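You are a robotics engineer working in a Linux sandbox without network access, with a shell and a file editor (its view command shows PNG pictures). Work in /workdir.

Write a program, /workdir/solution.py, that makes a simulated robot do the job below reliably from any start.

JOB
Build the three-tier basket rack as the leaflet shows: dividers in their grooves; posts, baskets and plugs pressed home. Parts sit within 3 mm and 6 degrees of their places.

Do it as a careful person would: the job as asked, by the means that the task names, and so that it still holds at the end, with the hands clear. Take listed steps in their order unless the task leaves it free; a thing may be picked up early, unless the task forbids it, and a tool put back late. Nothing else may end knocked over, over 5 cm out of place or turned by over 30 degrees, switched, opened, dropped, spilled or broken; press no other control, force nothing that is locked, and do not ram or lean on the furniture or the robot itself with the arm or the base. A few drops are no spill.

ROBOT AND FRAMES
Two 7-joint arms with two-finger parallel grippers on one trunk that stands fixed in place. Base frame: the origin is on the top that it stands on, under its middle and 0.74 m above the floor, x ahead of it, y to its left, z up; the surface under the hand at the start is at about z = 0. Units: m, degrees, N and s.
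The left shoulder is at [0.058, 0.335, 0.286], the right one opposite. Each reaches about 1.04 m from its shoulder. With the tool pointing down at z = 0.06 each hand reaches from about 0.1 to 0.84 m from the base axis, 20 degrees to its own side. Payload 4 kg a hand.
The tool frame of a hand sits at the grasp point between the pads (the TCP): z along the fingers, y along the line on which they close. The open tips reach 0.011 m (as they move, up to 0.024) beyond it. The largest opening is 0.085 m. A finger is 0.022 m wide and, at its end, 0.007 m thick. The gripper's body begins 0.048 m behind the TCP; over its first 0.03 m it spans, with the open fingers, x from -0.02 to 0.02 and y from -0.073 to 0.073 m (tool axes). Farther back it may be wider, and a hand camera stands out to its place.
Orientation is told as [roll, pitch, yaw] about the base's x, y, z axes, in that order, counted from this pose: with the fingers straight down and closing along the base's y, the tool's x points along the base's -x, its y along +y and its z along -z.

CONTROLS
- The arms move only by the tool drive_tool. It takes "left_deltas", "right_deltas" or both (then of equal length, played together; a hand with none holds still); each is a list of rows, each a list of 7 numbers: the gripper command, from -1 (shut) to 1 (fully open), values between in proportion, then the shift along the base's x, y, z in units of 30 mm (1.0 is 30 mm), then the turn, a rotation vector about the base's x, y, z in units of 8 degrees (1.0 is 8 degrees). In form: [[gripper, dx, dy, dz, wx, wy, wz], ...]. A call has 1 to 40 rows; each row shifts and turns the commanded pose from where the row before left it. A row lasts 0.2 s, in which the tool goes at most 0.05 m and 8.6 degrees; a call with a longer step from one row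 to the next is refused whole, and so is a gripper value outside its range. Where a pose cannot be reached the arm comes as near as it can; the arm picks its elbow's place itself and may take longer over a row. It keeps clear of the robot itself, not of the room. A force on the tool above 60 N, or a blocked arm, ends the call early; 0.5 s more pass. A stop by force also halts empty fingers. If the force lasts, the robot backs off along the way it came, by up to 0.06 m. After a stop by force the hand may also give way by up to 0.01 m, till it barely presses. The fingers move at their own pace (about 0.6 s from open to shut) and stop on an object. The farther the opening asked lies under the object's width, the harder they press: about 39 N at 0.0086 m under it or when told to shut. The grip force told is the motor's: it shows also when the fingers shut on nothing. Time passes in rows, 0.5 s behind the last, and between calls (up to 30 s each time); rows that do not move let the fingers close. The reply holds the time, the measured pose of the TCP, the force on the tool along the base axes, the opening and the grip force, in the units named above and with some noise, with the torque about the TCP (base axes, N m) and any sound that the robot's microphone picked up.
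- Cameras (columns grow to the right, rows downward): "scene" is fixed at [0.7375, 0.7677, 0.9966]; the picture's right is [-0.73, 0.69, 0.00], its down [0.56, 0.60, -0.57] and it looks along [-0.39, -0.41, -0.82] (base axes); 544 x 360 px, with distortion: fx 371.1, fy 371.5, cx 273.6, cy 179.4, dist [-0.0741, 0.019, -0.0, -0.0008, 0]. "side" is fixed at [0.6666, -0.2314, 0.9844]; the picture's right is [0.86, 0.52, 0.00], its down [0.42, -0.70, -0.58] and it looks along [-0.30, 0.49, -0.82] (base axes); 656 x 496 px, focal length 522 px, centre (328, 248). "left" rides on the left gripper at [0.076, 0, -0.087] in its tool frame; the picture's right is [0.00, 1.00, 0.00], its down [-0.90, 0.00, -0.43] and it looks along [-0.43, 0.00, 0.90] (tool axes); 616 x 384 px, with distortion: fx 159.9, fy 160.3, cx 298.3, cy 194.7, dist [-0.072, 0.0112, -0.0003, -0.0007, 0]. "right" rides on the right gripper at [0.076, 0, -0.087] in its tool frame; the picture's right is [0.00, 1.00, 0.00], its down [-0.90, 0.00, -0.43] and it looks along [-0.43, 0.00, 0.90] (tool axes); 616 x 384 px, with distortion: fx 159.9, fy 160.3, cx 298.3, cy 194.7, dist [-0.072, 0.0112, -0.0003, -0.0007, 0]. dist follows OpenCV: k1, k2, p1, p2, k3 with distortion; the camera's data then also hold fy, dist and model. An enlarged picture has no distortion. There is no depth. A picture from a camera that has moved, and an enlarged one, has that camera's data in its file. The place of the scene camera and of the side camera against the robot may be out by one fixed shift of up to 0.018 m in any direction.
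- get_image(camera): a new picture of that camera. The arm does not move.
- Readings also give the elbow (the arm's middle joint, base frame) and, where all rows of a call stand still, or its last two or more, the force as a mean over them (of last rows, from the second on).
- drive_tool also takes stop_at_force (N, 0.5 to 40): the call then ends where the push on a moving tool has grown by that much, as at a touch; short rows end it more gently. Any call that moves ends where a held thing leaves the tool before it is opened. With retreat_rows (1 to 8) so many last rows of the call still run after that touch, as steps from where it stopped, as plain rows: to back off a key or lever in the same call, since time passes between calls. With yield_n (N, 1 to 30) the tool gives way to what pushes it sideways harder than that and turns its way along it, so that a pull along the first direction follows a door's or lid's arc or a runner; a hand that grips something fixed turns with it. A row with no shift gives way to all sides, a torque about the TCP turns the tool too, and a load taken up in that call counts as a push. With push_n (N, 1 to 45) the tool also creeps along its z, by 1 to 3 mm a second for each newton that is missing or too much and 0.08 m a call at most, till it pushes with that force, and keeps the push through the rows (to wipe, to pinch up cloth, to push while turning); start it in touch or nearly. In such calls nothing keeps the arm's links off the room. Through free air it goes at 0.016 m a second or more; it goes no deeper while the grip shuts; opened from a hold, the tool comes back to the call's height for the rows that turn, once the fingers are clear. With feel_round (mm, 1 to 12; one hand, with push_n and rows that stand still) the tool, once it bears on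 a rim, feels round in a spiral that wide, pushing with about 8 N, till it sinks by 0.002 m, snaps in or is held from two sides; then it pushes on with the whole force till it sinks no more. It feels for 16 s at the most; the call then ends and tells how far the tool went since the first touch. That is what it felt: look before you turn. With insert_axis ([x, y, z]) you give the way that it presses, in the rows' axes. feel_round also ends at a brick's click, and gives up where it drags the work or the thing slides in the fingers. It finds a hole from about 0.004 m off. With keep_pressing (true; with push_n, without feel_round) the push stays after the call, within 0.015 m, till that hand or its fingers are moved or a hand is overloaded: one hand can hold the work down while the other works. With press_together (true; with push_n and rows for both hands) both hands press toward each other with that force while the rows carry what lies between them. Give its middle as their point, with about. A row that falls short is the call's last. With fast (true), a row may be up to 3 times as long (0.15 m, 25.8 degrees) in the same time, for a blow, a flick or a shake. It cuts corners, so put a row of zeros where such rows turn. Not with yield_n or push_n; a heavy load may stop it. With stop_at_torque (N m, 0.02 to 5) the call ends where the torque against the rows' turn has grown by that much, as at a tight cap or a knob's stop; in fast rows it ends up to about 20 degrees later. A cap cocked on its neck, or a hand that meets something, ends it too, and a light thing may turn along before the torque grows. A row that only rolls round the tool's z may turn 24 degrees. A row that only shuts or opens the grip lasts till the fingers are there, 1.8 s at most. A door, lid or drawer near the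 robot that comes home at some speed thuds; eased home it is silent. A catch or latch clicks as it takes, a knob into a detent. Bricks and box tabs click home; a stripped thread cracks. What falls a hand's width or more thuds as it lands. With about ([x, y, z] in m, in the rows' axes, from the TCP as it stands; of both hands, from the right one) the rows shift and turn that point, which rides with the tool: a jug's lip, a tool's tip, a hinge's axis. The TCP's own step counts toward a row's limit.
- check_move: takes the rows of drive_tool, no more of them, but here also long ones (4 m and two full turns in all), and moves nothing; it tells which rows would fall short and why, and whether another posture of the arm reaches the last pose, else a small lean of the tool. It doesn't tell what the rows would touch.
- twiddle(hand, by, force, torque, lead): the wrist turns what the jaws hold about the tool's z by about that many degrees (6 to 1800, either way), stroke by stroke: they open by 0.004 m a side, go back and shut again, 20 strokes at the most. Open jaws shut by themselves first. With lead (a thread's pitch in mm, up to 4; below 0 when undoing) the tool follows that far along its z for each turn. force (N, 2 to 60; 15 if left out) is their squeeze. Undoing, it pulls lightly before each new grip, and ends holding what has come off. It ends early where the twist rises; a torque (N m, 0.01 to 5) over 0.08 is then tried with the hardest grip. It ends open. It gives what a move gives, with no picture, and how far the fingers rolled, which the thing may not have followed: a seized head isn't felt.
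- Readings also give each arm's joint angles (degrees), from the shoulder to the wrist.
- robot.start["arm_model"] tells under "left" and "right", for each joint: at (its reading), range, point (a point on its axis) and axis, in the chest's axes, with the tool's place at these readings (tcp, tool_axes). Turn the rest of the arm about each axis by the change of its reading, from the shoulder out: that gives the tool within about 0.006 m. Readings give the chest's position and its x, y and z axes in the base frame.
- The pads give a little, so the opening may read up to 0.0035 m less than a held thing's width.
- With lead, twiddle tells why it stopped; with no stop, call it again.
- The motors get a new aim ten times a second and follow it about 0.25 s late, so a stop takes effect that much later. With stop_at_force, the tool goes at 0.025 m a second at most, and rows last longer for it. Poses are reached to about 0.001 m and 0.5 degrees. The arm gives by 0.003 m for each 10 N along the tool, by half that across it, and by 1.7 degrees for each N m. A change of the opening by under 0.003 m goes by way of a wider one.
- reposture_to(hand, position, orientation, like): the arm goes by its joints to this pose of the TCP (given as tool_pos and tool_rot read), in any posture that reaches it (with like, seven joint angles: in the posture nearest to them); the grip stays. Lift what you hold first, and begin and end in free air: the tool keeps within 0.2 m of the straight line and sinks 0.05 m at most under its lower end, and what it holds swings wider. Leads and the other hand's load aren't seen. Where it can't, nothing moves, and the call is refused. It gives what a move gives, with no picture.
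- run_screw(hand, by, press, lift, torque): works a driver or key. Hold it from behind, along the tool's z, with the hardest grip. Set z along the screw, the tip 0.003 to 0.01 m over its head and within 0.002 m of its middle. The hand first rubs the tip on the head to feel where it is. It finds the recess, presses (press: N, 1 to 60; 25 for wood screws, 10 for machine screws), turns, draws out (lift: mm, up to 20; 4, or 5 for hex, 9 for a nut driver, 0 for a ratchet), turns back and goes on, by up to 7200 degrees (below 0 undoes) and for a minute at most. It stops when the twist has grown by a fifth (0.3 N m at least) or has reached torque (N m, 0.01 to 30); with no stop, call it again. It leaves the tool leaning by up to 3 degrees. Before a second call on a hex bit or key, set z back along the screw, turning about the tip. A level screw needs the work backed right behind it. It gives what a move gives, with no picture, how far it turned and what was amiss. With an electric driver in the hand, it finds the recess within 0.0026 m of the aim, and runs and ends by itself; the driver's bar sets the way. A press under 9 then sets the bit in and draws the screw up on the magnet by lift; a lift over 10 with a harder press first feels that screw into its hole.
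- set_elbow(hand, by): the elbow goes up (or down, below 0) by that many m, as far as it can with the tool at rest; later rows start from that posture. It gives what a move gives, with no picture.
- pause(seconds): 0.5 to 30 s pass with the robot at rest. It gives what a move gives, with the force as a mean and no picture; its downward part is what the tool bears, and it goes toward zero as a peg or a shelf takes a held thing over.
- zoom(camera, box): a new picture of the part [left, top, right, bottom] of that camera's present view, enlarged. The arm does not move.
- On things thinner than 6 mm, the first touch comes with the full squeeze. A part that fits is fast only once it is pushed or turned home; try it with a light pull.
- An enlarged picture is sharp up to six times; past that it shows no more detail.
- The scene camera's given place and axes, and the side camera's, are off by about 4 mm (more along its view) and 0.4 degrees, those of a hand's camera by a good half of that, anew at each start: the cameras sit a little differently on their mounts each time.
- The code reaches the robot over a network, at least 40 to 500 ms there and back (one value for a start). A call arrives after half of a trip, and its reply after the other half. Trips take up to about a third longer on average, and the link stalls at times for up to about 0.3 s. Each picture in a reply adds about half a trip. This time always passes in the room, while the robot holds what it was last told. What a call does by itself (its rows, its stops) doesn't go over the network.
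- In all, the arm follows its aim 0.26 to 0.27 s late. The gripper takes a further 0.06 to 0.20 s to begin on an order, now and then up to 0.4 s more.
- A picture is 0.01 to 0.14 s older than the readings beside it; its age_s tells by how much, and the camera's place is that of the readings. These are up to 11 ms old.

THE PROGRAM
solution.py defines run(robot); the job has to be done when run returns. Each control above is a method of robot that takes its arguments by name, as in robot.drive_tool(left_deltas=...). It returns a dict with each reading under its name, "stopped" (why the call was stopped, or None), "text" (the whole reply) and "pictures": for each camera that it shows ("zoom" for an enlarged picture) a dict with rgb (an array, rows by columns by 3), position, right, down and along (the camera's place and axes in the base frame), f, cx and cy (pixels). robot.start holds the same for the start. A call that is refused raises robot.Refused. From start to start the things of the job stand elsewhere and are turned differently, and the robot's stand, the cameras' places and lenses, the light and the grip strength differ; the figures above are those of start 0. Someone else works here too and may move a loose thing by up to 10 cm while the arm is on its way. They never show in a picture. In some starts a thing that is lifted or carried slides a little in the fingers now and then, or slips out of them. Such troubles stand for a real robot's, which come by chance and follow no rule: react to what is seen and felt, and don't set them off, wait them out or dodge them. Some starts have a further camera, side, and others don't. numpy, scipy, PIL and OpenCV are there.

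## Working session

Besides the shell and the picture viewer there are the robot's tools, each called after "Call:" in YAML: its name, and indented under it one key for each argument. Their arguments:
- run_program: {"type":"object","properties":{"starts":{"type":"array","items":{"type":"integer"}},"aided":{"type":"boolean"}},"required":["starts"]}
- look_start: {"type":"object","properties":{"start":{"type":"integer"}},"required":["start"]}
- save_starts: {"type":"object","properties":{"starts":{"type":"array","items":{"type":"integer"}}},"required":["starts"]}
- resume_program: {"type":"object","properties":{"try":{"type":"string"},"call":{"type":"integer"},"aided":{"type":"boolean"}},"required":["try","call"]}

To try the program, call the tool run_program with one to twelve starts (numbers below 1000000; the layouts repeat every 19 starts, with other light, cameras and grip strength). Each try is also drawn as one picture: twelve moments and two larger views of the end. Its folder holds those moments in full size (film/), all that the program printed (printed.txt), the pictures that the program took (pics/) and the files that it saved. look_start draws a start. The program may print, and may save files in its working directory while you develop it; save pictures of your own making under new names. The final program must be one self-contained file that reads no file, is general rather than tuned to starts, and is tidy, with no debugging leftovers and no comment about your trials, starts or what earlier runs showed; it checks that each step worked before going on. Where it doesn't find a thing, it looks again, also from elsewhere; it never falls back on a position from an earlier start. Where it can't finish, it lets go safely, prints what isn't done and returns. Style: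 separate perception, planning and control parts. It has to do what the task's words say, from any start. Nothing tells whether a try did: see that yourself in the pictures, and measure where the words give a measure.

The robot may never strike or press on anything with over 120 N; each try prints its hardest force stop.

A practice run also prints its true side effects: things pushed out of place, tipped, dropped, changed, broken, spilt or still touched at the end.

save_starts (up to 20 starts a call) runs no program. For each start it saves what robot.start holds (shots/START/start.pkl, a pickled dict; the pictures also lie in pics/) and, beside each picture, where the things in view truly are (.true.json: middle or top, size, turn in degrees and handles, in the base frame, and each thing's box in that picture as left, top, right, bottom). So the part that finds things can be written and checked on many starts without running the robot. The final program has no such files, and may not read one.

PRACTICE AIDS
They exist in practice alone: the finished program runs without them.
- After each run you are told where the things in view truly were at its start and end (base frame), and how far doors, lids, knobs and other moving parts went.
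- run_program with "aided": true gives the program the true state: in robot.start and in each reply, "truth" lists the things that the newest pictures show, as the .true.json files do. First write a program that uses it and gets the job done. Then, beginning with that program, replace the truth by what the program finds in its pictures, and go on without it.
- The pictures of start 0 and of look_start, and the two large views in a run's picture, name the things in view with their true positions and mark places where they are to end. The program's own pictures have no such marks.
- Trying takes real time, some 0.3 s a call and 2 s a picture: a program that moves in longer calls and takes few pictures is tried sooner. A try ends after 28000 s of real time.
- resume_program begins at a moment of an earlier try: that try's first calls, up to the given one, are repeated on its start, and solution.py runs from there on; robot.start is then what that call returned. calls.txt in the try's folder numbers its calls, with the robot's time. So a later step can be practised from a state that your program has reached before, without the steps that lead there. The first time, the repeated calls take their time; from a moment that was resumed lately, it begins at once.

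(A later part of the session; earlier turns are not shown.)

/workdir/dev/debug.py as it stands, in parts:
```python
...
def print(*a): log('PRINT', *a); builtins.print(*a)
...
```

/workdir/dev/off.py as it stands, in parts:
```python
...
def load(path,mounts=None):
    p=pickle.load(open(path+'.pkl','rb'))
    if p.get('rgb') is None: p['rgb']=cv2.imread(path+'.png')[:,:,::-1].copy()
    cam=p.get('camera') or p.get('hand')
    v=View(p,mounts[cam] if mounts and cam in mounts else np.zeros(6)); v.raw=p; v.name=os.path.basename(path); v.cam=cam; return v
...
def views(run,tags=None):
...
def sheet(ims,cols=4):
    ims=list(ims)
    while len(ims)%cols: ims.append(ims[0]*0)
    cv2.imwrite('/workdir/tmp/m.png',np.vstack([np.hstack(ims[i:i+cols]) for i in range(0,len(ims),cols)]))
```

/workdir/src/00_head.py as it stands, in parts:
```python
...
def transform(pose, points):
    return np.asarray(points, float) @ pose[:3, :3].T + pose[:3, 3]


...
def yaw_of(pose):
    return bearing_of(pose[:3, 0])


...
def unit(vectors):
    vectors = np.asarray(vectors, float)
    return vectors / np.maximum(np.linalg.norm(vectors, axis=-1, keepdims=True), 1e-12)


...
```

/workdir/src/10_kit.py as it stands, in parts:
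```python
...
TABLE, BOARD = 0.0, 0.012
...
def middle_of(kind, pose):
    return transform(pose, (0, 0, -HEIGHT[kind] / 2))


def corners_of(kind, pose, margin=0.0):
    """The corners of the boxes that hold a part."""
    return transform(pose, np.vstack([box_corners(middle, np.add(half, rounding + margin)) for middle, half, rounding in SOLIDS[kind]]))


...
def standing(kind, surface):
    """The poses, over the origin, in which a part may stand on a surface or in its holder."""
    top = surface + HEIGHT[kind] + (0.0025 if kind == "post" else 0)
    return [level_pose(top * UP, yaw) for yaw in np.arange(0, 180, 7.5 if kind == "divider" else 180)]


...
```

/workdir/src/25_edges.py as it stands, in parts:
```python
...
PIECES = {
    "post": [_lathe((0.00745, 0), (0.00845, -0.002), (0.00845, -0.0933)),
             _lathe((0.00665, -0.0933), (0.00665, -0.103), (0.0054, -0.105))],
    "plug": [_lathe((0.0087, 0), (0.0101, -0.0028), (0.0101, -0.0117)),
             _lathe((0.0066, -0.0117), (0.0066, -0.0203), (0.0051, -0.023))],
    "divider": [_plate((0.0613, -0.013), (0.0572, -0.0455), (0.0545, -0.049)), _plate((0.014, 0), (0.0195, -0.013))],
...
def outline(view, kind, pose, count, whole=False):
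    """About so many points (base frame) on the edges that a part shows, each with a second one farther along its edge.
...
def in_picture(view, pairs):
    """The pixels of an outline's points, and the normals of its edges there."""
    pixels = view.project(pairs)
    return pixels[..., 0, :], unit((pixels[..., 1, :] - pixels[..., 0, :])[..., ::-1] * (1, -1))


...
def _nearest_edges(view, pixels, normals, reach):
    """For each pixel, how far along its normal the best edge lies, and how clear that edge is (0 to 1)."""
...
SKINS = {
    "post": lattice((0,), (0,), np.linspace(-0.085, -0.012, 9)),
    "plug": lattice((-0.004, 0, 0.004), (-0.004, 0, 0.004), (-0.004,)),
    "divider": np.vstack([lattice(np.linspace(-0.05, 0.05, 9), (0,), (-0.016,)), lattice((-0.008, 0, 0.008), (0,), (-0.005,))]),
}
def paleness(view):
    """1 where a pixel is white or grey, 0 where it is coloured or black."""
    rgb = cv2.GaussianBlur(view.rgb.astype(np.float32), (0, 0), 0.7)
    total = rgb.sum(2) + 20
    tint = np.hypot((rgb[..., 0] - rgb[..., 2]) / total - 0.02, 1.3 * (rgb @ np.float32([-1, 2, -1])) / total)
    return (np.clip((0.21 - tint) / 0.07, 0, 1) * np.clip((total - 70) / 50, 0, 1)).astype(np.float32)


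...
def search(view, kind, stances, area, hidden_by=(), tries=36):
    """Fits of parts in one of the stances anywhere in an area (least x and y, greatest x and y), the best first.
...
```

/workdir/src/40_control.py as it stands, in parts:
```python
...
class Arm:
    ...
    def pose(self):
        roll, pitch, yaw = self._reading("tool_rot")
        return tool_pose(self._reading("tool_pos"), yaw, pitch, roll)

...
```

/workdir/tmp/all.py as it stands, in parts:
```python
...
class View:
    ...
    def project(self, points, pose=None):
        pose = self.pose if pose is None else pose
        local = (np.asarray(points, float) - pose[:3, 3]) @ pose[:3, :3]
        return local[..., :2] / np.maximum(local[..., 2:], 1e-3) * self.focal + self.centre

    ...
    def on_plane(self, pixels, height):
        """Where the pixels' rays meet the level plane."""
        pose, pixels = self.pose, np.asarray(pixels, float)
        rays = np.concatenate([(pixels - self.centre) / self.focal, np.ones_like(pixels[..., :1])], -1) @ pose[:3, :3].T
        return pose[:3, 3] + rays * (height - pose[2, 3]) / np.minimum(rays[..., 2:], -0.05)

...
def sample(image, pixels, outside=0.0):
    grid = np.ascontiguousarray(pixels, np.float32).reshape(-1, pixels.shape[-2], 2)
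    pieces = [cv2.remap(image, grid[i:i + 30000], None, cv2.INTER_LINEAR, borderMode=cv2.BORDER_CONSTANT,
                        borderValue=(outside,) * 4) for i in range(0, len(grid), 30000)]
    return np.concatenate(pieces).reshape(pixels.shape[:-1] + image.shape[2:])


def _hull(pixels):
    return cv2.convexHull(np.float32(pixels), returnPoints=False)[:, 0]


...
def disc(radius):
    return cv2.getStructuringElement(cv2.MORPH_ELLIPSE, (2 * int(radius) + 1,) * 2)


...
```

```bash
cd /workdir && grep -v "repos err\|drive g=\|TRUE" runs/015_start3/log.txt | cut -c1-230 | sed -n '151,400p'
```

```text
#166 zoom left confirm
  @search post 0.69@[350, -106, 67] (0.2s)
  @confirm True [ 350.2 -105.7  119.7] [0. 0. 0.] (0.3s)
PRINT post on the blue basket: the post slipped from the fingers
#176 zoom left _shots
  @search post 0.96@[357, 284, 19] 0.49@[358, 261, 20] 0.39@[318, 273, 22] 0.38@[318, 238, 21] 0.37@[317, 311, 22] 0.32@[401, 421, 67] (9.1s)
#178 zoom left _examine
#181 zoom left _examine
#183 zoom left _examine
  @pin_down post 0.86 [354.9 337.9  22. ] [  95.2   89.5 -172.4] mid [357.2 285.4  22. ] lean 90 from [357. 284.  19.] lean 89 (6.9s)
  @find post [354.9 337.9  22. ] [-180.    90.   -87.6] (16.9s)
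  @choose_grasp ===== post [0.3549 0.3379 0.022 ] left hold 2.00 passing=True cost 2.98 (1.1s)
  @plan_offer [391.4 -46.  258.4] [-157.7   51.6  106.2] (4.0s)
#194 zoom left measure_load
#197 zoom right _side_view
  @best post 0.65 [ 400.1 -101.8  300.4] [ -16.8   34.7 -101.4] d=[ 1.4 -0.   1.6] [-0.  -0.2 -0. ] foot=[-0.1 -2.4  0.3] (0.4s)
PRINT post on the blue basket: the right hand cannot reach a place with the post
PRINT post on the blue basket: the right hand cannot reach a place with the post
  @choose_grasp ===== post [0.3503 0.0331 0.1194] left hold 1.04 passing=False cost 2.80 (4.2s)
#217 zoom left confirm
  @search post 0.70@[350, 33, 67] (0.3s)
  @confirm True [350.5  32.7 119.6] [  0.   0. -45.] (0.3s)
#224 zoom left measure_load
  @best post 0.78 [154.1 409.5 237.9] [   0.2   -0.3 -149.9] d=[-0.3  0.1  0.7] [-0.  -0.3 -0. ] foot=[-0.2 -0.1  0.7] (0.3s)
#225 zoom left bring
  @sight_basket blue 66 [220.2 299.3  72.2] [-0.1  0.1 90.2] d=[-0.1 -0.3 -0. ] [0.  0.  0.2] (0.2s)
  @bring seat [153.5 409.1 165. ] [   0.1    0.1 -149.8] (0.8s)
      >> heard: snap
  @entered post True touch [-0.4  0.2  6.1] then [-0.3  0.2  0.3]
#232 zoom left measure_posts
  @sight_basket blue 97 [220.1 299.3  72.2] [-0.1  0.1 90.1] d=[ 0.   0.1 -0. ] [-0.   0.  -0.1] (0.2s)
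  @best post 0.73 [286.  189.1 165.5] [-0.  -0.  90.1] d=[-0.4  0.1  0. ] [ 0.1 -0.1 -0. ] foot=[-0.2 -0.3  0. ] (0.4s)
  @best post 0.47 [155.2 189.6 165.2] [ 0.2  0.2 90.1] d=[ 0.3 -1.1 -0. ] [0.3 0.1 0. ] foot=[ 0.5  0.  -0. ] (0.4s)
  @best post 0.74 [285.7 410.  165.3] [-0.1  0.2 90.1] d=[ 0.5 -0.   0. ] [0.  0.1 0. ] foot=[-0.   0.2  0. ] (0.4s)
  @best post 0.58 [152.8 409.4 165. ] [-0.3  0.1 90.1] d=[0.1 0.8 0. ] [-0.2  0.1 -0. ] foot=[-0.4  0.   0. ] (0.4s)
  @measure_posts [  0.1  -0.  105. ] [0.  0.  0.2] (2.0s)
  @choose_grasp ===== pink basket [ 0.2205 -0.0062  0.06  ] left hold 0.00 passing=False cost 1.33 (0.9s)
#236 zoom left confirm
  @sight_basket pink 101 [219.7  -5.7  60.7] [ 0.1  0.1 90.1] d=[0.5 0.8 0.7] [ 0.1  0.1 -0.1] (0.2s)
  @rim_agrees True (0.0s)
  @confirm True [219.7  -5.7  60. ] [ 0.   0.  90.1] (0.2s)
#243 zoom left measure_load
  @sight_basket pink 79 [221.3 299.4 241.8] [  1.3  -0.1 -89.7] d=[-0.1  1.8 -0.7] [ 1.1 -0.1 -0. ] (0.2s)
  @bring seat [219.9 299.5 177.2] [  0.1  -0.1 -89.7] (0.8s)
      >> heard: snap
#246 zoom left measure_load
  @sight_basket pink 75 [219.3 300.7 177.4] [  0.3  -0.2 -89.6] d=[-0.2 -0.1 -0.3] [ 0.2 -0.1  0.1] (0.2s)
  @entered basket True touch [-0.5  1.   0.4] then [-0.6  1.2  0.2]
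#250 zoom left inspect
  @sight_basket pink 83 [219.4 300.1 177.9] [  0.3   0.1 -89.5] d=[-0.6 -0.5  0.7] [0.2 0.2 0.2] (0.2s)
  @inspect basket off [1.3 1.3] (0.4s)
  @press height -0.8 (0.4s)
#257 zoom left inspect
  @sight_basket pink 88 [218.9 299.9 178.2] [  0.2   0.4 -89.5] d=[-0.4 -0.9  1. ] [0.1 0.4 0.2] (0.2s)
  @inspect basket off [1.5 1.9] (0.4s)
  @choose_grasp ===== divider [0.3847 0.551  0.0609] left hold 0.72 passing=False cost 1.62 (1.7s)
#261 zoom left confirm
  @search divider 0.58@[384, 550, 37] (0.8s)
  @confirm True [384.1 549.8  61.1] [0. 0. 0.] (0.8s)
#269 zoom left bring
  @sight_basket pink 103 [219.  300.3 177.3] [  0.1  -0.  -89.5] d=[-0.3  0.   0.1] [0.  0.  0.3] (0.2s)
  @bring seat [219.  300.3 181.3] [   0.     0.1 -179.5] (0.8s)
  @entered divider True touch [ 0.3 -0.5 -0.4] then [ 0.3 -0.5 -0.4]
#275 zoom left inspect
  @best divider 0.41 [220.3 300.3 181. ] [   0.1    0.4 -179.5] d=[-1.3 -0.1 -0.3] [ 0.   0.3 -0. ] foot=[ 1.6  0.1 -0.3] (0.5s)
  @inspect divider off [1.5 0.6] (0.8s)
  @choose_grasp ===== post [0.4148 0.0322 0.1195] left hold 0.16 passing=False cost 1.37 (1.5s)
#278 zoom left confirm
  @search post 0.87@[416, 33, 67] (0.3s)
  @confirm True [416.   33.1 119.7] [0. 0. 0.] (0.3s)
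#284 zoom left measure_load
  @best post 0.45 [286.2 191.3 342.1] [  0.2  -0.4 120.6] d=[-0.  -0.2  0.1] [-0.  -0.5  0. ] foot=[-0.3  0.9  0.1] (0.3s)
#285 zoom left bring
  @sight_basket pink 29 [219.1 298.7 177.3] [  0.1  -0.  -89.4] d=[1.5 0.1 0. ] [0.  0.  0.1] (0.2s)
  @bring seat [286.1 189.5 270.6] [ -0.1   0.1 120.6] (0.8s)
  @entered post False touch [ 0.5 -0.7 11. ] then [ 1.1 -2.  10.7]
PRINT post on the pink basket: the post did not go in
#292 zoom left measure_load
  @route None (6.1s)
  @best post 0.81 [154.5 188.  342.7] [  0.    0.2 120.5] d=[-0.6 -0.4  0.3] [-0.   0.2  0. ] foot=[ 0.9 -0.6  0.3] (0.3s)
#293 zoom left bring
  @sight_basket pink 78 [218.9 299.2 177.4] [  0.1  -0.  -89.4] d=[-0.5 -0.1  0. ] [ 0.   0.  -0.1] (0.2s)
  @bring seat [153.8 188.6 270.2] [ -0.1   0.1 120.6] (7.1s)
      >> heard: snap
  @entered post True touch [-0.2  0.2  5.6] then [-0.2 -0.5  0.2]
  @choose_grasp ===== post [ 0.414  -0.014   0.1194] left hold 0.16 passing=False cost 1.44 (1.4s)
#300 zoom left confirm
  @search post 0.87@[416, -13, 67] (0.2s)
  @confirm True [416.2 -13.2 119.7] [0. 0. 0.] (0.3s)
#307 zoom left measure_load
  @best post 0.45 [285.5 190.5 341.9] [ -0.2   0.4 120.3] d=[ 0.1 -0.1 -0.3] [-0.   0.4  0. ] foot=[ 0.4 -0.5 -0.3] (0.2s)
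#308 zoom left bring
  @sight_basket pink 31 [218.8 298.  177.4] [  0.1  -0.  -89.6] d=[ 1.2 -0.1  0. ] [ 0.   0.  -0.1] (0.2s)
  @bring seat [285.4 188.5 270.5] [ -0.1   0.1 120.4] (0.7s)
      >> heard: snap
  @entered post True touch [-0.6  1.   6.7] then [ 1.   0.1 -0.4]
  @choose_grasp ===== post [ 0.4152 -0.0599  0.1195] left hold 0.16 passing=False cost 1.55 (3.9s)
#316 zoom left confirm
  @search post 0.87@[416, -59, 67] (0.3s)
  @confirm True [415.6 -59.1 119.7] [0. 0. 0.] (0.3s)
#324 zoom left measure_load
  @best post 0.86 [284.3 409.1 342.9] [  0.1  -0.  105.3] d=[ 0.1 -0.3  0.1] [-0.  -0.1  0. ] foot=[0.3 0.4 0.1] (0.2s)
#325 zoom left bring
  @sight_basket pink 69 [219.7 298.7 177.4] [  0.1  -0.  -89.7] d=[-0.7  0.9  0. ] [-0.  -0.  -0.1] (0.2s)
  @bring seat [284.9 409.1 270.5] [ -0.1   0.1 105.3] (1.4s)
      >> heard: snap
  @entered post True touch [ 0.4 -0.6  5.9] then [ 1.4 -0.5 -0.2]
  @choose_grasp ===== post [ 0.4145 -0.1063  0.1195] left hold 0.16 passing=False cost 1.94 (3.3s)
#333 zoom left confirm
  @search post 0.88@[416, -105, 67] (0.2s)
  @confirm True [ 415.6 -105.   119.7] [0. 0. 0.] (0.3s)
#340 zoom left measure_load
  @best post 0.64 [152.3 407.5 341.3] [  -0.     0.9 -179.8] d=[ 0.7  0.4 -0.9] [ 0.1  0.6 -0. ] foot=[ 0.4 -0.5 -0.9] (0.3s)
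#341 zoom left bring
  @sight_basket pink 86 [219.6 299.5 177.4] [  0.1  -0.1 -89.7] d=[-0.8 -0.1  0. ] [ 0.  -0.1 -0. ] (0.2s)
  @bring seat [152.8 409.3 270.1] [   0.1    0.1 -179.7] (1.4s)
      >> heard: snap
  @entered post True touch [ 0.1 -0.1  8.2] then [ 0.4 -0.1  1.2]
#348 zoom left measure_posts
  @sight_basket pink 30 [220.1 299.2 177.4] [  0.1  -0.1 -89.7] d=[0.4 0.5 0. ] [0. 0. 0.] (0.2s)
  @best post 0.46 [153.6 408.4 270.1] [  0.    0.1 -89.7] d=[ 0.5  0.3 -0. ] [-0.1  0.2 -0. ] foot=[ 0.2 -0.1 -0. ] (0.4s)
  @best post 0.77 [285.8 409.2 270.4] [  0.    0.1 -89.7] d=[0.5 0.5 0. ] [-0.1  0.1 -0. ] foot=[ 0.3 -0.2  0. ] (0.4s)
  @best post 0.46 [155.6 189.4 270.4] [ -0.2  -0.3 -89.7] d=[-0.5  1.  -0. ] [-0.3 -0.2  0. ] foot=[ 0.5  0.1 -0. ] (0.4s)
  @best post 0.74 [286.6 189.1 270.8] [  0.1   0.1 -89.7] d=[0.6 0.1 0. ] [-0.   0.1 -0. ] foot=[ 0.  -0.3  0. ] (0.4s)
  @measure_posts [  0.3   0.5 105. ] [ 0.  0. -0.] (2.0s)
  @choose_grasp ===== yellow basket [0.2197 0.6035 0.06  ] left hold 0.00 passing=False cost 0.91 (2.0s)
#352 zoom left confirm
  @sight_basket yellow 95 [219.1 604.2  60. ] [-0.1  0.  90.2] d=[0.7 0.6 0. ] [-0.1  0.   0. ] (0.2s)
  @rim_agrees True (0.0s)
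  @confirm True [219.1 604.2  60. ] [ 0.   0.  90.2] (0.3s)
#361 zoom left measure_load
  @sight_basket yellow 80 [221.1 298.2 346.4] [  1.5  -0.3 -89.6] d=[ 1.   1.  -1.5] [ 1.3 -0.2  0.2] (0.2s)
  @bring seat [220.4 299.1 282.5] [  0.1  -0.1 -89.7] (1.1s)
      >> heard: snap
#364 zoom left measure_load
  @sight_basket yellow 80 [219.8 299.1 281.7] [  0.3   0.1 -89.7] d=[-0.2 -0.   0.1] [ 0.1  0.1 -0.2] (0.2s)
  @entered basket True touch [-0.6 -0.2 -0.9] then [-0.6  0.  -0.8]
#368 zoom left inspect
  @sight_basket yellow 111 [220.2 299.3 283.1] [  0.    0.4 -89.7] d=[-0.2 -0.2  0.6] [-0.1  0.5 -0. ] (0.2s)
  @inspect basket off [0.4 1.8] (0.4s)
  @press height -0.7 (0.4s)
#375 zoom left inspect
  @sight_basket yellow 109 [220.2 299.5 283.2] [  0.1   0.3 -89.7] d=[-0.4 -0.2  0.8] [-0.   0.4 -0. ] (0.2s)
  @inspect basket off [0.5 1.6] (0.4s)
  @choose_grasp ===== divider [0.3907 0.6878 0.061 ] left hold 0.00 passing=False cost 1.44 (1.3s)
#379 zoom left confirm
  @search divider 0.68@[385, 685, 36] (0.7s)
  @confirm True [385.  684.5  61. ] [0.  0.  0.1] (0.7s)
#387 zoom left bring
  @sight_basket yellow 107 [219.7 299.9 282.5] [  0.1  -0.1 -89.7] d=[-0.4 -0.5  0. ] [0. 0. 0.] (0.2s)
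  @bring seat [219.6 299.9 286.5] [   0.1    0.1 -179.7] (0.7s)
  @entered divider True touch [0.1 0.5 4.5] then [0.1 0.5 4.5]
#393 zoom left inspect
  @best divider 0.39 [220.4 300.2 286.5] [  -0.     0.1 -179.7] d=[-0.8 -0.3  0. ] [-0.1 -0.  -0. ] foot=[0.7 0.4 0. ] (0.5s)
  @inspect divider off [0.8 0.1] (0.8s)
  @choose_grasp ===== plug [0.4112 0.4396 0.035 ] left hold 0.00 passing=False cost 0.71 (2.1s)
#398 zoom left confirm
  @search plug 0.90@[412, 439, 24] (0.2s)
  @confirm True [412.  439.5  35.1] [0. 0. 0.] (0.3s)
#405 zoom left measure_load
  @best plug 0.00 [286.1 190.5 345.5] [ -0.1   0.4 165.3] d=[ 0. -0.  0.] [ 0.  0. -0.] foot=[0. 0. 0.] (0.0s)
#406 zoom left bring
  @sight_basket yellow 50 [219.8 298.6 282.5] [  0.1  -0.1 -89.8] d=[ 1.2  0.2 -0. ] [ 0.  -0.  -0.1] (0.2s)
  @bring seat [286.2 188.9 295.3] [  0.1   0.2 165.2] (0.9s)
      >> heard: snap
  @entered plug True touch [-0.3  0.2  4.1] then [ 1.7 -0.2 -0.9]
  @choose_grasp ===== plug [0.4721 0.3814 0.023 ] left hold 0.00 passing=False cost 0.59 (1.8s)
#413 zoom left confirm
  @search plug 0.90@[473, 381, 12] (0.2s)
  @confirm True [472.8 381.5  23.2] [0. 0. 0.] (0.3s)
#420 zoom left measure_load
  @best plug 0.00 [285.1 408.6 345.3] [   0.2    0.3 -149.8] d=[0. 0. 0.] [ 0.  0. -0.] foot=[0. 0. 0.] (0.0s)
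#421 zoom left bring
  @sight_basket yellow 30 [219.6 299.2 282.4] [  0.1  -0.1 -89.7] d=[-0.5 -0.2 -0. ] [0.  0.  0.1] (0.2s)
  @bring seat [284.9 409.6 294.9] [   0.2    0.1 -149.7] (0.6s)
      >> heard: snap
  @entered plug True touch [ 0.3 -0.2  5.1] then [ 1.6  0.6 -0.3]
  @choose_grasp ===== plug [0.4419 0.1279 0.035 ] left hold 0.00 passing=False cost 0.67 (0.9s)
#429 zoom left confirm
  @search plug 0.94@[443, 129, 24] (0.2s)
  @confirm True [443.1 128.6  35.3] [0. 0. 0.] (0.3s)
#435 zoom left measure_load
  @best plug 0.00 [154.2 189.2 344.9] [ 0.  -0.1 45.4] d=[ 0. -0.  0.] [-0.  0. -0.] foot=[0. 0. 0.] (0.0s)
#436 zoom left bring
  @sight_basket yellow None (0.0s)
  @bring seat [154.2 188.8 295. ] [-0.2 -0.  45.3] (0.4s)
      >> heard: snap
  @entered plug True touch [-0.9 -0.3  5.5] then [-1.1 -0.8 -0.5]
  @choose_grasp ===== plug [0.4591 0.0838 0.023 ] left hold 0.00 passing=False cost 0.91 (1.8s)
#444 zoom left confirm
  @search plug 0.91@[460, 81, 24] (0.2s)
  @confirm True [460.2  81.2  35.2] [0. 0. 0.] (0.2s)
#451 zoom left measure_load
  @best plug 0.00 [152.5 408.6 344.5] [   0.     0.2 -179.5] d=[0. 0. 0.] [0. 0. 0.] foot=[0. 0. 0.] (0.0s)
#452 zoom left bring
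  @sight_basket yellow 92 [219.5 299.3 282.5] [  0.1  -0.1 -89.6] d=[-0.1 -0.1  0. ] [-0. -0.  0.] (0.2s)
  @bring seat [152.8 408.9 294.5] [   0.1    0.1 -179.6] (0.8s)
      >> heard: snap
  @entered plug True touch [-0.1  0.6  5.2] then [ 0.1  0.9 -0. ]
PRINT The rack is built.
```

```bash
cd /workdir && cat > tmp/t2.py <<'E'
exec(open('/workdir/dev/off.py').read())
V={v.name:v for v in views('015*')}
ims=[cv2.resize(V[n].rgb[:,:,::-1],(616,384)) for n in ('c0011','c0022','c0053','c0075','c0078','c0100')]
print([V[n].rgb.shape for n in ('c0011','c0078')])
sheet(ims,2)
E
python tmp/t2.py
```

```text
[(385, 616, 3), (385, 616, 3)]
```

View /workdir/tmp/m.png

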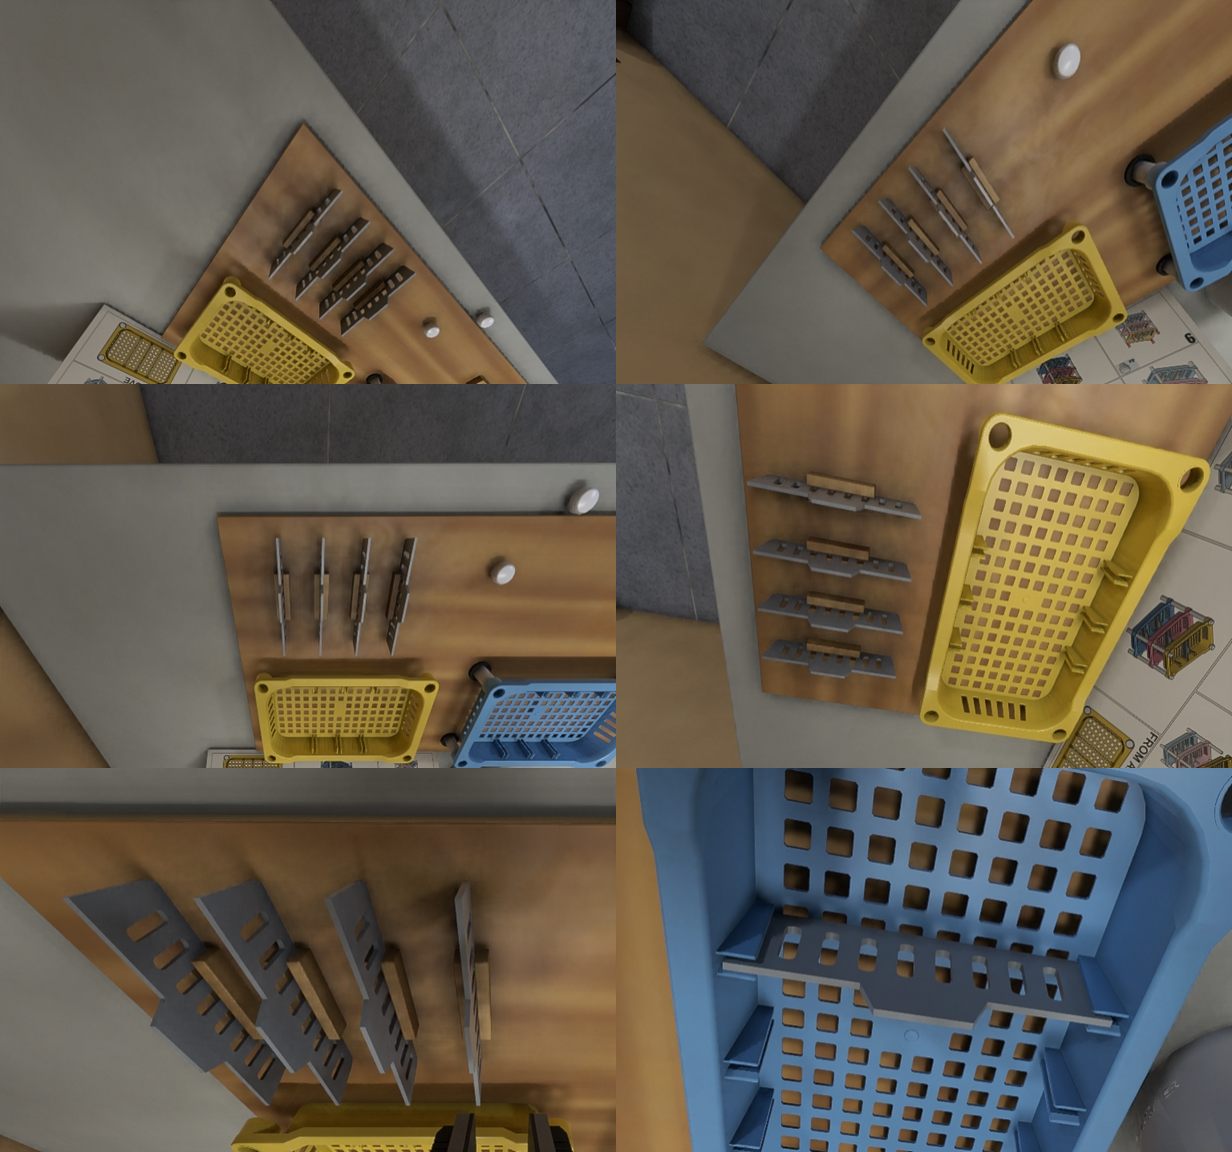

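```bash
cd /workdir && ls runs; cat > tmp/t3.py <<'E'
exec(open('/workdir/dev/off.py').read())
from multiprocessing import Pool
V=[v for r in ('013*','014*','015*') for v in views(r,('_sweep','survey'))]
print(len(V))
def job(i):
    v=V[i]; c=v.on_plane(np.array([v.size/2]),BOARD)[0]
    area=(0.08,max(-0.29,c[1]-0.27),0.54,min(0.79,c[1]+0.27))
    return i,[(f.pose,f.support) for f in search(v,'divider',standing('divider',BOARD),area)]
idx=list(range(len(V)))
idx=idx[::max(1,len(idx)//60)]
with Pool(2) as p: R=p.map(job,idx)
pickle.dump([(V[i].path,f) for i,f in R],open('/workdir/tmp/divfits.pk','wb'))
E
time OMP_NUM_THREADS=1 python tmp/t3.py
```

```text
002_start7
003_start7
004_start0
005_start0
006_start0
007_start0
008_start0
008_start3
009_start0
009_start3
009_start5
009_start7
010_start0
010_start3
011_start15
011_start3
011_start5
011_start7
012_start0
012_start1
012_start10
012_start11
012_start12
012_start13
012_start14
012_start2
012_start4
012_start6
012_start8
012_start9
013_start0
013_start1
013_start10
013_start11
013_start2
013_start9
014_start1
015_start3
53
real	3m34.319s
user	6m47.052s
sys	0m0.424s
```

```bash
cd /workdir && cat > tmp/t4.py <<'E'
exec(open('/workdir/dev/off.py').read())
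V={v.path:v for r in ('013*','014*','015*') for v in views(r,('_sweep','survey'))}
rows=[]
for path,fits in pickle.load(open('/workdir/tmp/divfits.pk','rb')):
    v=V[path]; pale=paleness(v)
    for P,s in fits:
        if s<0.33: continue
        m=P[:3,3]; d=min(np.hypot(m[0]-.385,m[1]-y) for y in (.55,.595,.64,.685)); true=d<0.008 and abs(np.sin(np.radians(yaw_of(P))))<0.1
        hull=v.project(corners_of('divider',P)); 
        pts=v.project(transform(P,np.vstack(PIECES['divider']))); h=pts[_hull(pts)].astype(np.int32)
        a=np.zeros(pale.shape,np.uint8); cv2.fillConvexPoly(a,h,1)
        k=0.005*v.focal[0]/np.linalg.norm(m-v.pose[:3,3])
        ring=cv2.dilate(a,disc(k+2))-cv2.dilate(a,disc(2))
        rows.append((true,s,pale[ring>0].mean(),pale[a>0].mean(),d,v.run+'/'+v.name,m))
R=np.array([r[:5] for r in rows],float)
for t in (1,0):
    print('true' if t else 'false',(R[:,0]==t).sum())
    for r in sorted([r for r in rows if r[0]==t],key=lambda r:(r[2] if not t else -r[2]))[:28]: print(f'  s={r[1]:.2f} ring={r[2]:.2f} in={r[3]:.2f} d={r[4]*1000:.0f}',r[5],(r[6]*1000).round())
E
time OMP_NUM_THREADS=1 python tmp/t4.py
```

```text
true 52
  s=0.78 ring=0.94 in=1.00 d=1 0/c0003 [386. 595.  61.]
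  s=0.70 ring=0.89 in=1.00 d=1 0/c0003 [386. 640.  61.]
  s=0.60 ring=0.84 in=0.80 d=3 3/c0053 [385. 553.  61.]
  s=0.78 ring=0.76 in=0.99 d=2 2/c0003 [387. 595.  61.]
  s=0.60 ring=0.75 in=0.89 d=1 3/c0011 [385. 684.  61.]
  s=0.50 ring=0.72 in=0.98 d=0 0/c0003 [385. 685.  61.]
  s=0.77 ring=0.69 in=0.99 d=0 9/c0003 [385. 595.  61.]
  s=0.71 ring=0.67 in=0.98 d=1 2/c0003 [386. 640.  61.]
  s=0.70 ring=0.63 in=0.97 d=0 3/c0009 [385. 595.  61.]
  s=0.57 ring=0.63 in=0.85 d=1 3/c0011 [386. 639.  61.]
  s=0.66 ring=0.61 in=0.60 d=3 1/c0043 [385. 688.  61.]
  s=0.68 ring=0.57 in=0.98 d=0 9/c0003 [385. 640.  61.]
  s=0.65 ring=0.56 in=0.59 d=3 1/c0274 [385. 688.  61.]
  s=0.71 ring=0.54 in=0.98 d=1 3/c0022 [386. 640.  61.]
  s=0.55 ring=0.54 in=0.92 d=1 3/c0020 [385. 596.  61.]
  s=0.61 ring=0.53 in=0.68 d=3 1/c0011 [384. 553.  61.]
  s=0.70 ring=0.51 in=0.96 d=2 3/c0075 [387. 550.  61.]
  s=0.47 ring=0.50 in=0.92 d=1 3/c0009 [385. 640.  61.]
  s=0.60 ring=0.50 in=0.70 d=3 1/c0043 [384. 643.  61.]
  s=0.56 ring=0.49 in=0.74 d=2 3/c0064 [386. 548.  61.]
  s=0.44 ring=0.48 in=0.80 d=2 3/c0064 [386. 684.  61.]
  s=0.76 ring=0.47 in=0.96 d=1 10/c0003 [385. 596.  61.]
  s=0.48 ring=0.40 in=0.94 d=1 2/c0003 [386. 685.  61.]
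  s=0.71 ring=0.36 in=0.92 d=2 3/c0075 [387. 595.  61.]
  s=0.70 ring=0.36 in=0.95 d=1 10/c0003 [385. 641.  61.]
  s=0.50 ring=0.35 in=0.74 d=1 3/c0011 [386. 594.  61.]
  s=0.42 ring=0.34 in=0.91 d=2 3/c0075 [386. 638.  61.]
  s=0.61 ring=0.33 in=0.89 d=1 3/c0020 [385. 551.  61.]
false 192
  s=0.64 ring=0.19 in=0.47 d=618 9/c0005 [297. -62.  61.]
  s=0.62 ring=0.21 in=0.50 d=595 9/c0005 [295. -38.  61.]
  s=0.35 ring=0.22 in=0.39 d=715 1/c0005 [ 146. -124.   61.]
  s=0.35 ring=0.26 in=0.29 d=496 3/c0016 [146. 115.  61.]
  s=0.36 ring=0.29 in=0.22 d=236 3/c0020 [197. 408.  61.]
  s=0.37 ring=0.30 in=0.39 d=427 3/c0020 [185. 173.  61.]
  s=0.41 ring=0.32 in=0.44 d=544 1/c0004 [357.   7.  61.]
  s=0.34 ring=0.33 in=0.66 d=369 1/c0268 [ 80. 342.  61.]
  s=0.43 ring=0.33 in=0.62 d=316 11/c0003 [279. 252.  61.]
  s=0.42 ring=0.34 in=0.59 d=299 2/c0005 [282. 270.  61.]
  s=0.47 ring=0.34 in=0.58 d=501 9/c0005 [226.  75.  61.]
  s=0.43 ring=0.35 in=0.62 d=230 11/c0003 [206. 406.  61.]
  s=0.39 ring=0.35 in=0.43 d=396 1/c0006 [382. 154.  61.]
  s=0.51 ring=0.35 in=0.62 d=425 3/c0058 [196. 170.  61.]
  s=0.43 ring=0.36 in=0.52 d=558 1/c0006 [358.  -8.  61.]
  s=0.37 ring=0.36 in=0.70 d=303 1/c0005 [280. 266.  61.]
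  s=0.36 ring=0.36 in=0.70 d=209 11/c0003 [235. 406.  61.]
  s=0.43 ring=0.37 in=0.70 d=263 1/c0003 [280. 309.  61.]
  s=0.40 ring=0.37 in=0.53 d=602 1/c0006 [358. -51.  61.]
  s=0.45 ring=0.38 in=0.78 d=321 1/c0003 [280. 247.  61.]
  s=0.46 ring=0.38 in=0.74 d=287 1/c0003 [280. 283.  61.]
  s=0.40 ring=0.38 in=0.69 d=301 9/c0005 [281. 268.  61.]
  s=0.48 ring=0.39 in=0.65 d=541 9/c0005 [289.  17.  61.]
  s=0.41 ring=0.40 in=0.66 d=230 10/c0003 [206. 406.  61.]
  s=0.37 ring=0.42 in=0.30 d=400 3/c0058 [209. 191.  61.]
  s=0.46 ring=0.43 in=0.66 d=412 3/c0058 [226. 170.  61.]
  s=0.42 ring=0.44 in=0.73 d=242 1/c0003 [280. 332.  61.]
  s=0.38 ring=0.45 in=0.80 d=207 1/c0041 [236. 407.  61.]
real	0m3.817s
user	0m3.349s
sys	0m0.309s
```

```bash
cd /workdir && cat > tmp/t4.py <<'E'
exec(open('/workdir/dev/off.py').read())
V={v.path:v for r in ('013*','014*','015*') for v in views(r,('_sweep','survey'))}
rows=[]
for path,fits in pickle.load(open('/workdir/tmp/divfits.pk','rb')):
    v=V[path]; rgb=cv2.GaussianBlur(v.rgb.astype(np.float32),(0,0),0.7); warm=(rgb[...,0]-rgb[...,2])/(rgb.sum(2)+20)
    for P,s in fits:
        if s<0.33: continue
        m=P[:3,3]; d=min(np.hypot(m[0]-.385,m[1]-y) for y in (.55,.595,.64,.685)); true=d<0.008 and abs(np.sin(np.radians(yaw_of(P))))<0.1
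        pairs=outline(v,'divider',P,200); px,n=in_picture(v,pairs); g,c=_nearest_edges(v,px,n,2); sup=c*np.exp(-0.5*(g/0.9)**2)
        along=np.abs(unit(pairs[:,1]-pairs[:,0])@P[:3,0])>0.8
        mid=v.project(middle_of('divider',P))
        pts=v.project(transform(P,np.vstack(PIECES['divider']))); 
        inside=np.median(sample(warm,v.project(transform(P,SKINS['divider']))[None]))
        out=np.maximum(sample(warm,(px+3*n)[None])[0],sample(warm,(px-3*n)[None])[0])
        rows.append((true,s,sup[~along].mean(),(out-inside>0.05).mean(),d,v.run+'/'+v.name,m,(~along).mean()))
R=np.array([r[:5] for r in rows],float)
import matplotlib; 
E
python -c "import matplotlib" 2>&1 | tail -1; sed -i '$d' tmp/t4.py; cat >> tmp/t4.py <<'E'
im=np.full((420,1260,3),255,np.uint8)
for k,(a,b) in enumerate(((1,2),(1,3),(2,3))):
    cv2.rectangle(im,(k*420+10,10),(k*420+410,410),(0,0,0))
    for j in range(1,10): cv2.line(im,(k*420+10+40*j,10),(k*420+10+40*j,410),(220,220,220)); cv2.line(im,(k*420+10,10+40*j),(k*420+410,10+40*j),(220,220,220))
    for r in R: cv2.circle(im,(int(k*420+10+400*r[a]),int(410-400*r[b])),3,(0,160,0) if r[0] else (255,0,0) if r[4]<0.05 else (0,0,255),-1)
cv2.imwrite('/workdir/tmp/m.png',im)
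E
time OMP_NUM_THREADS=1 python tmp/t4.py
```

```text
ModuleNotFoundError: No module named 'matplotlib'
real	0m7.025s
user	0m5.753s
sys	0m0.619s
```

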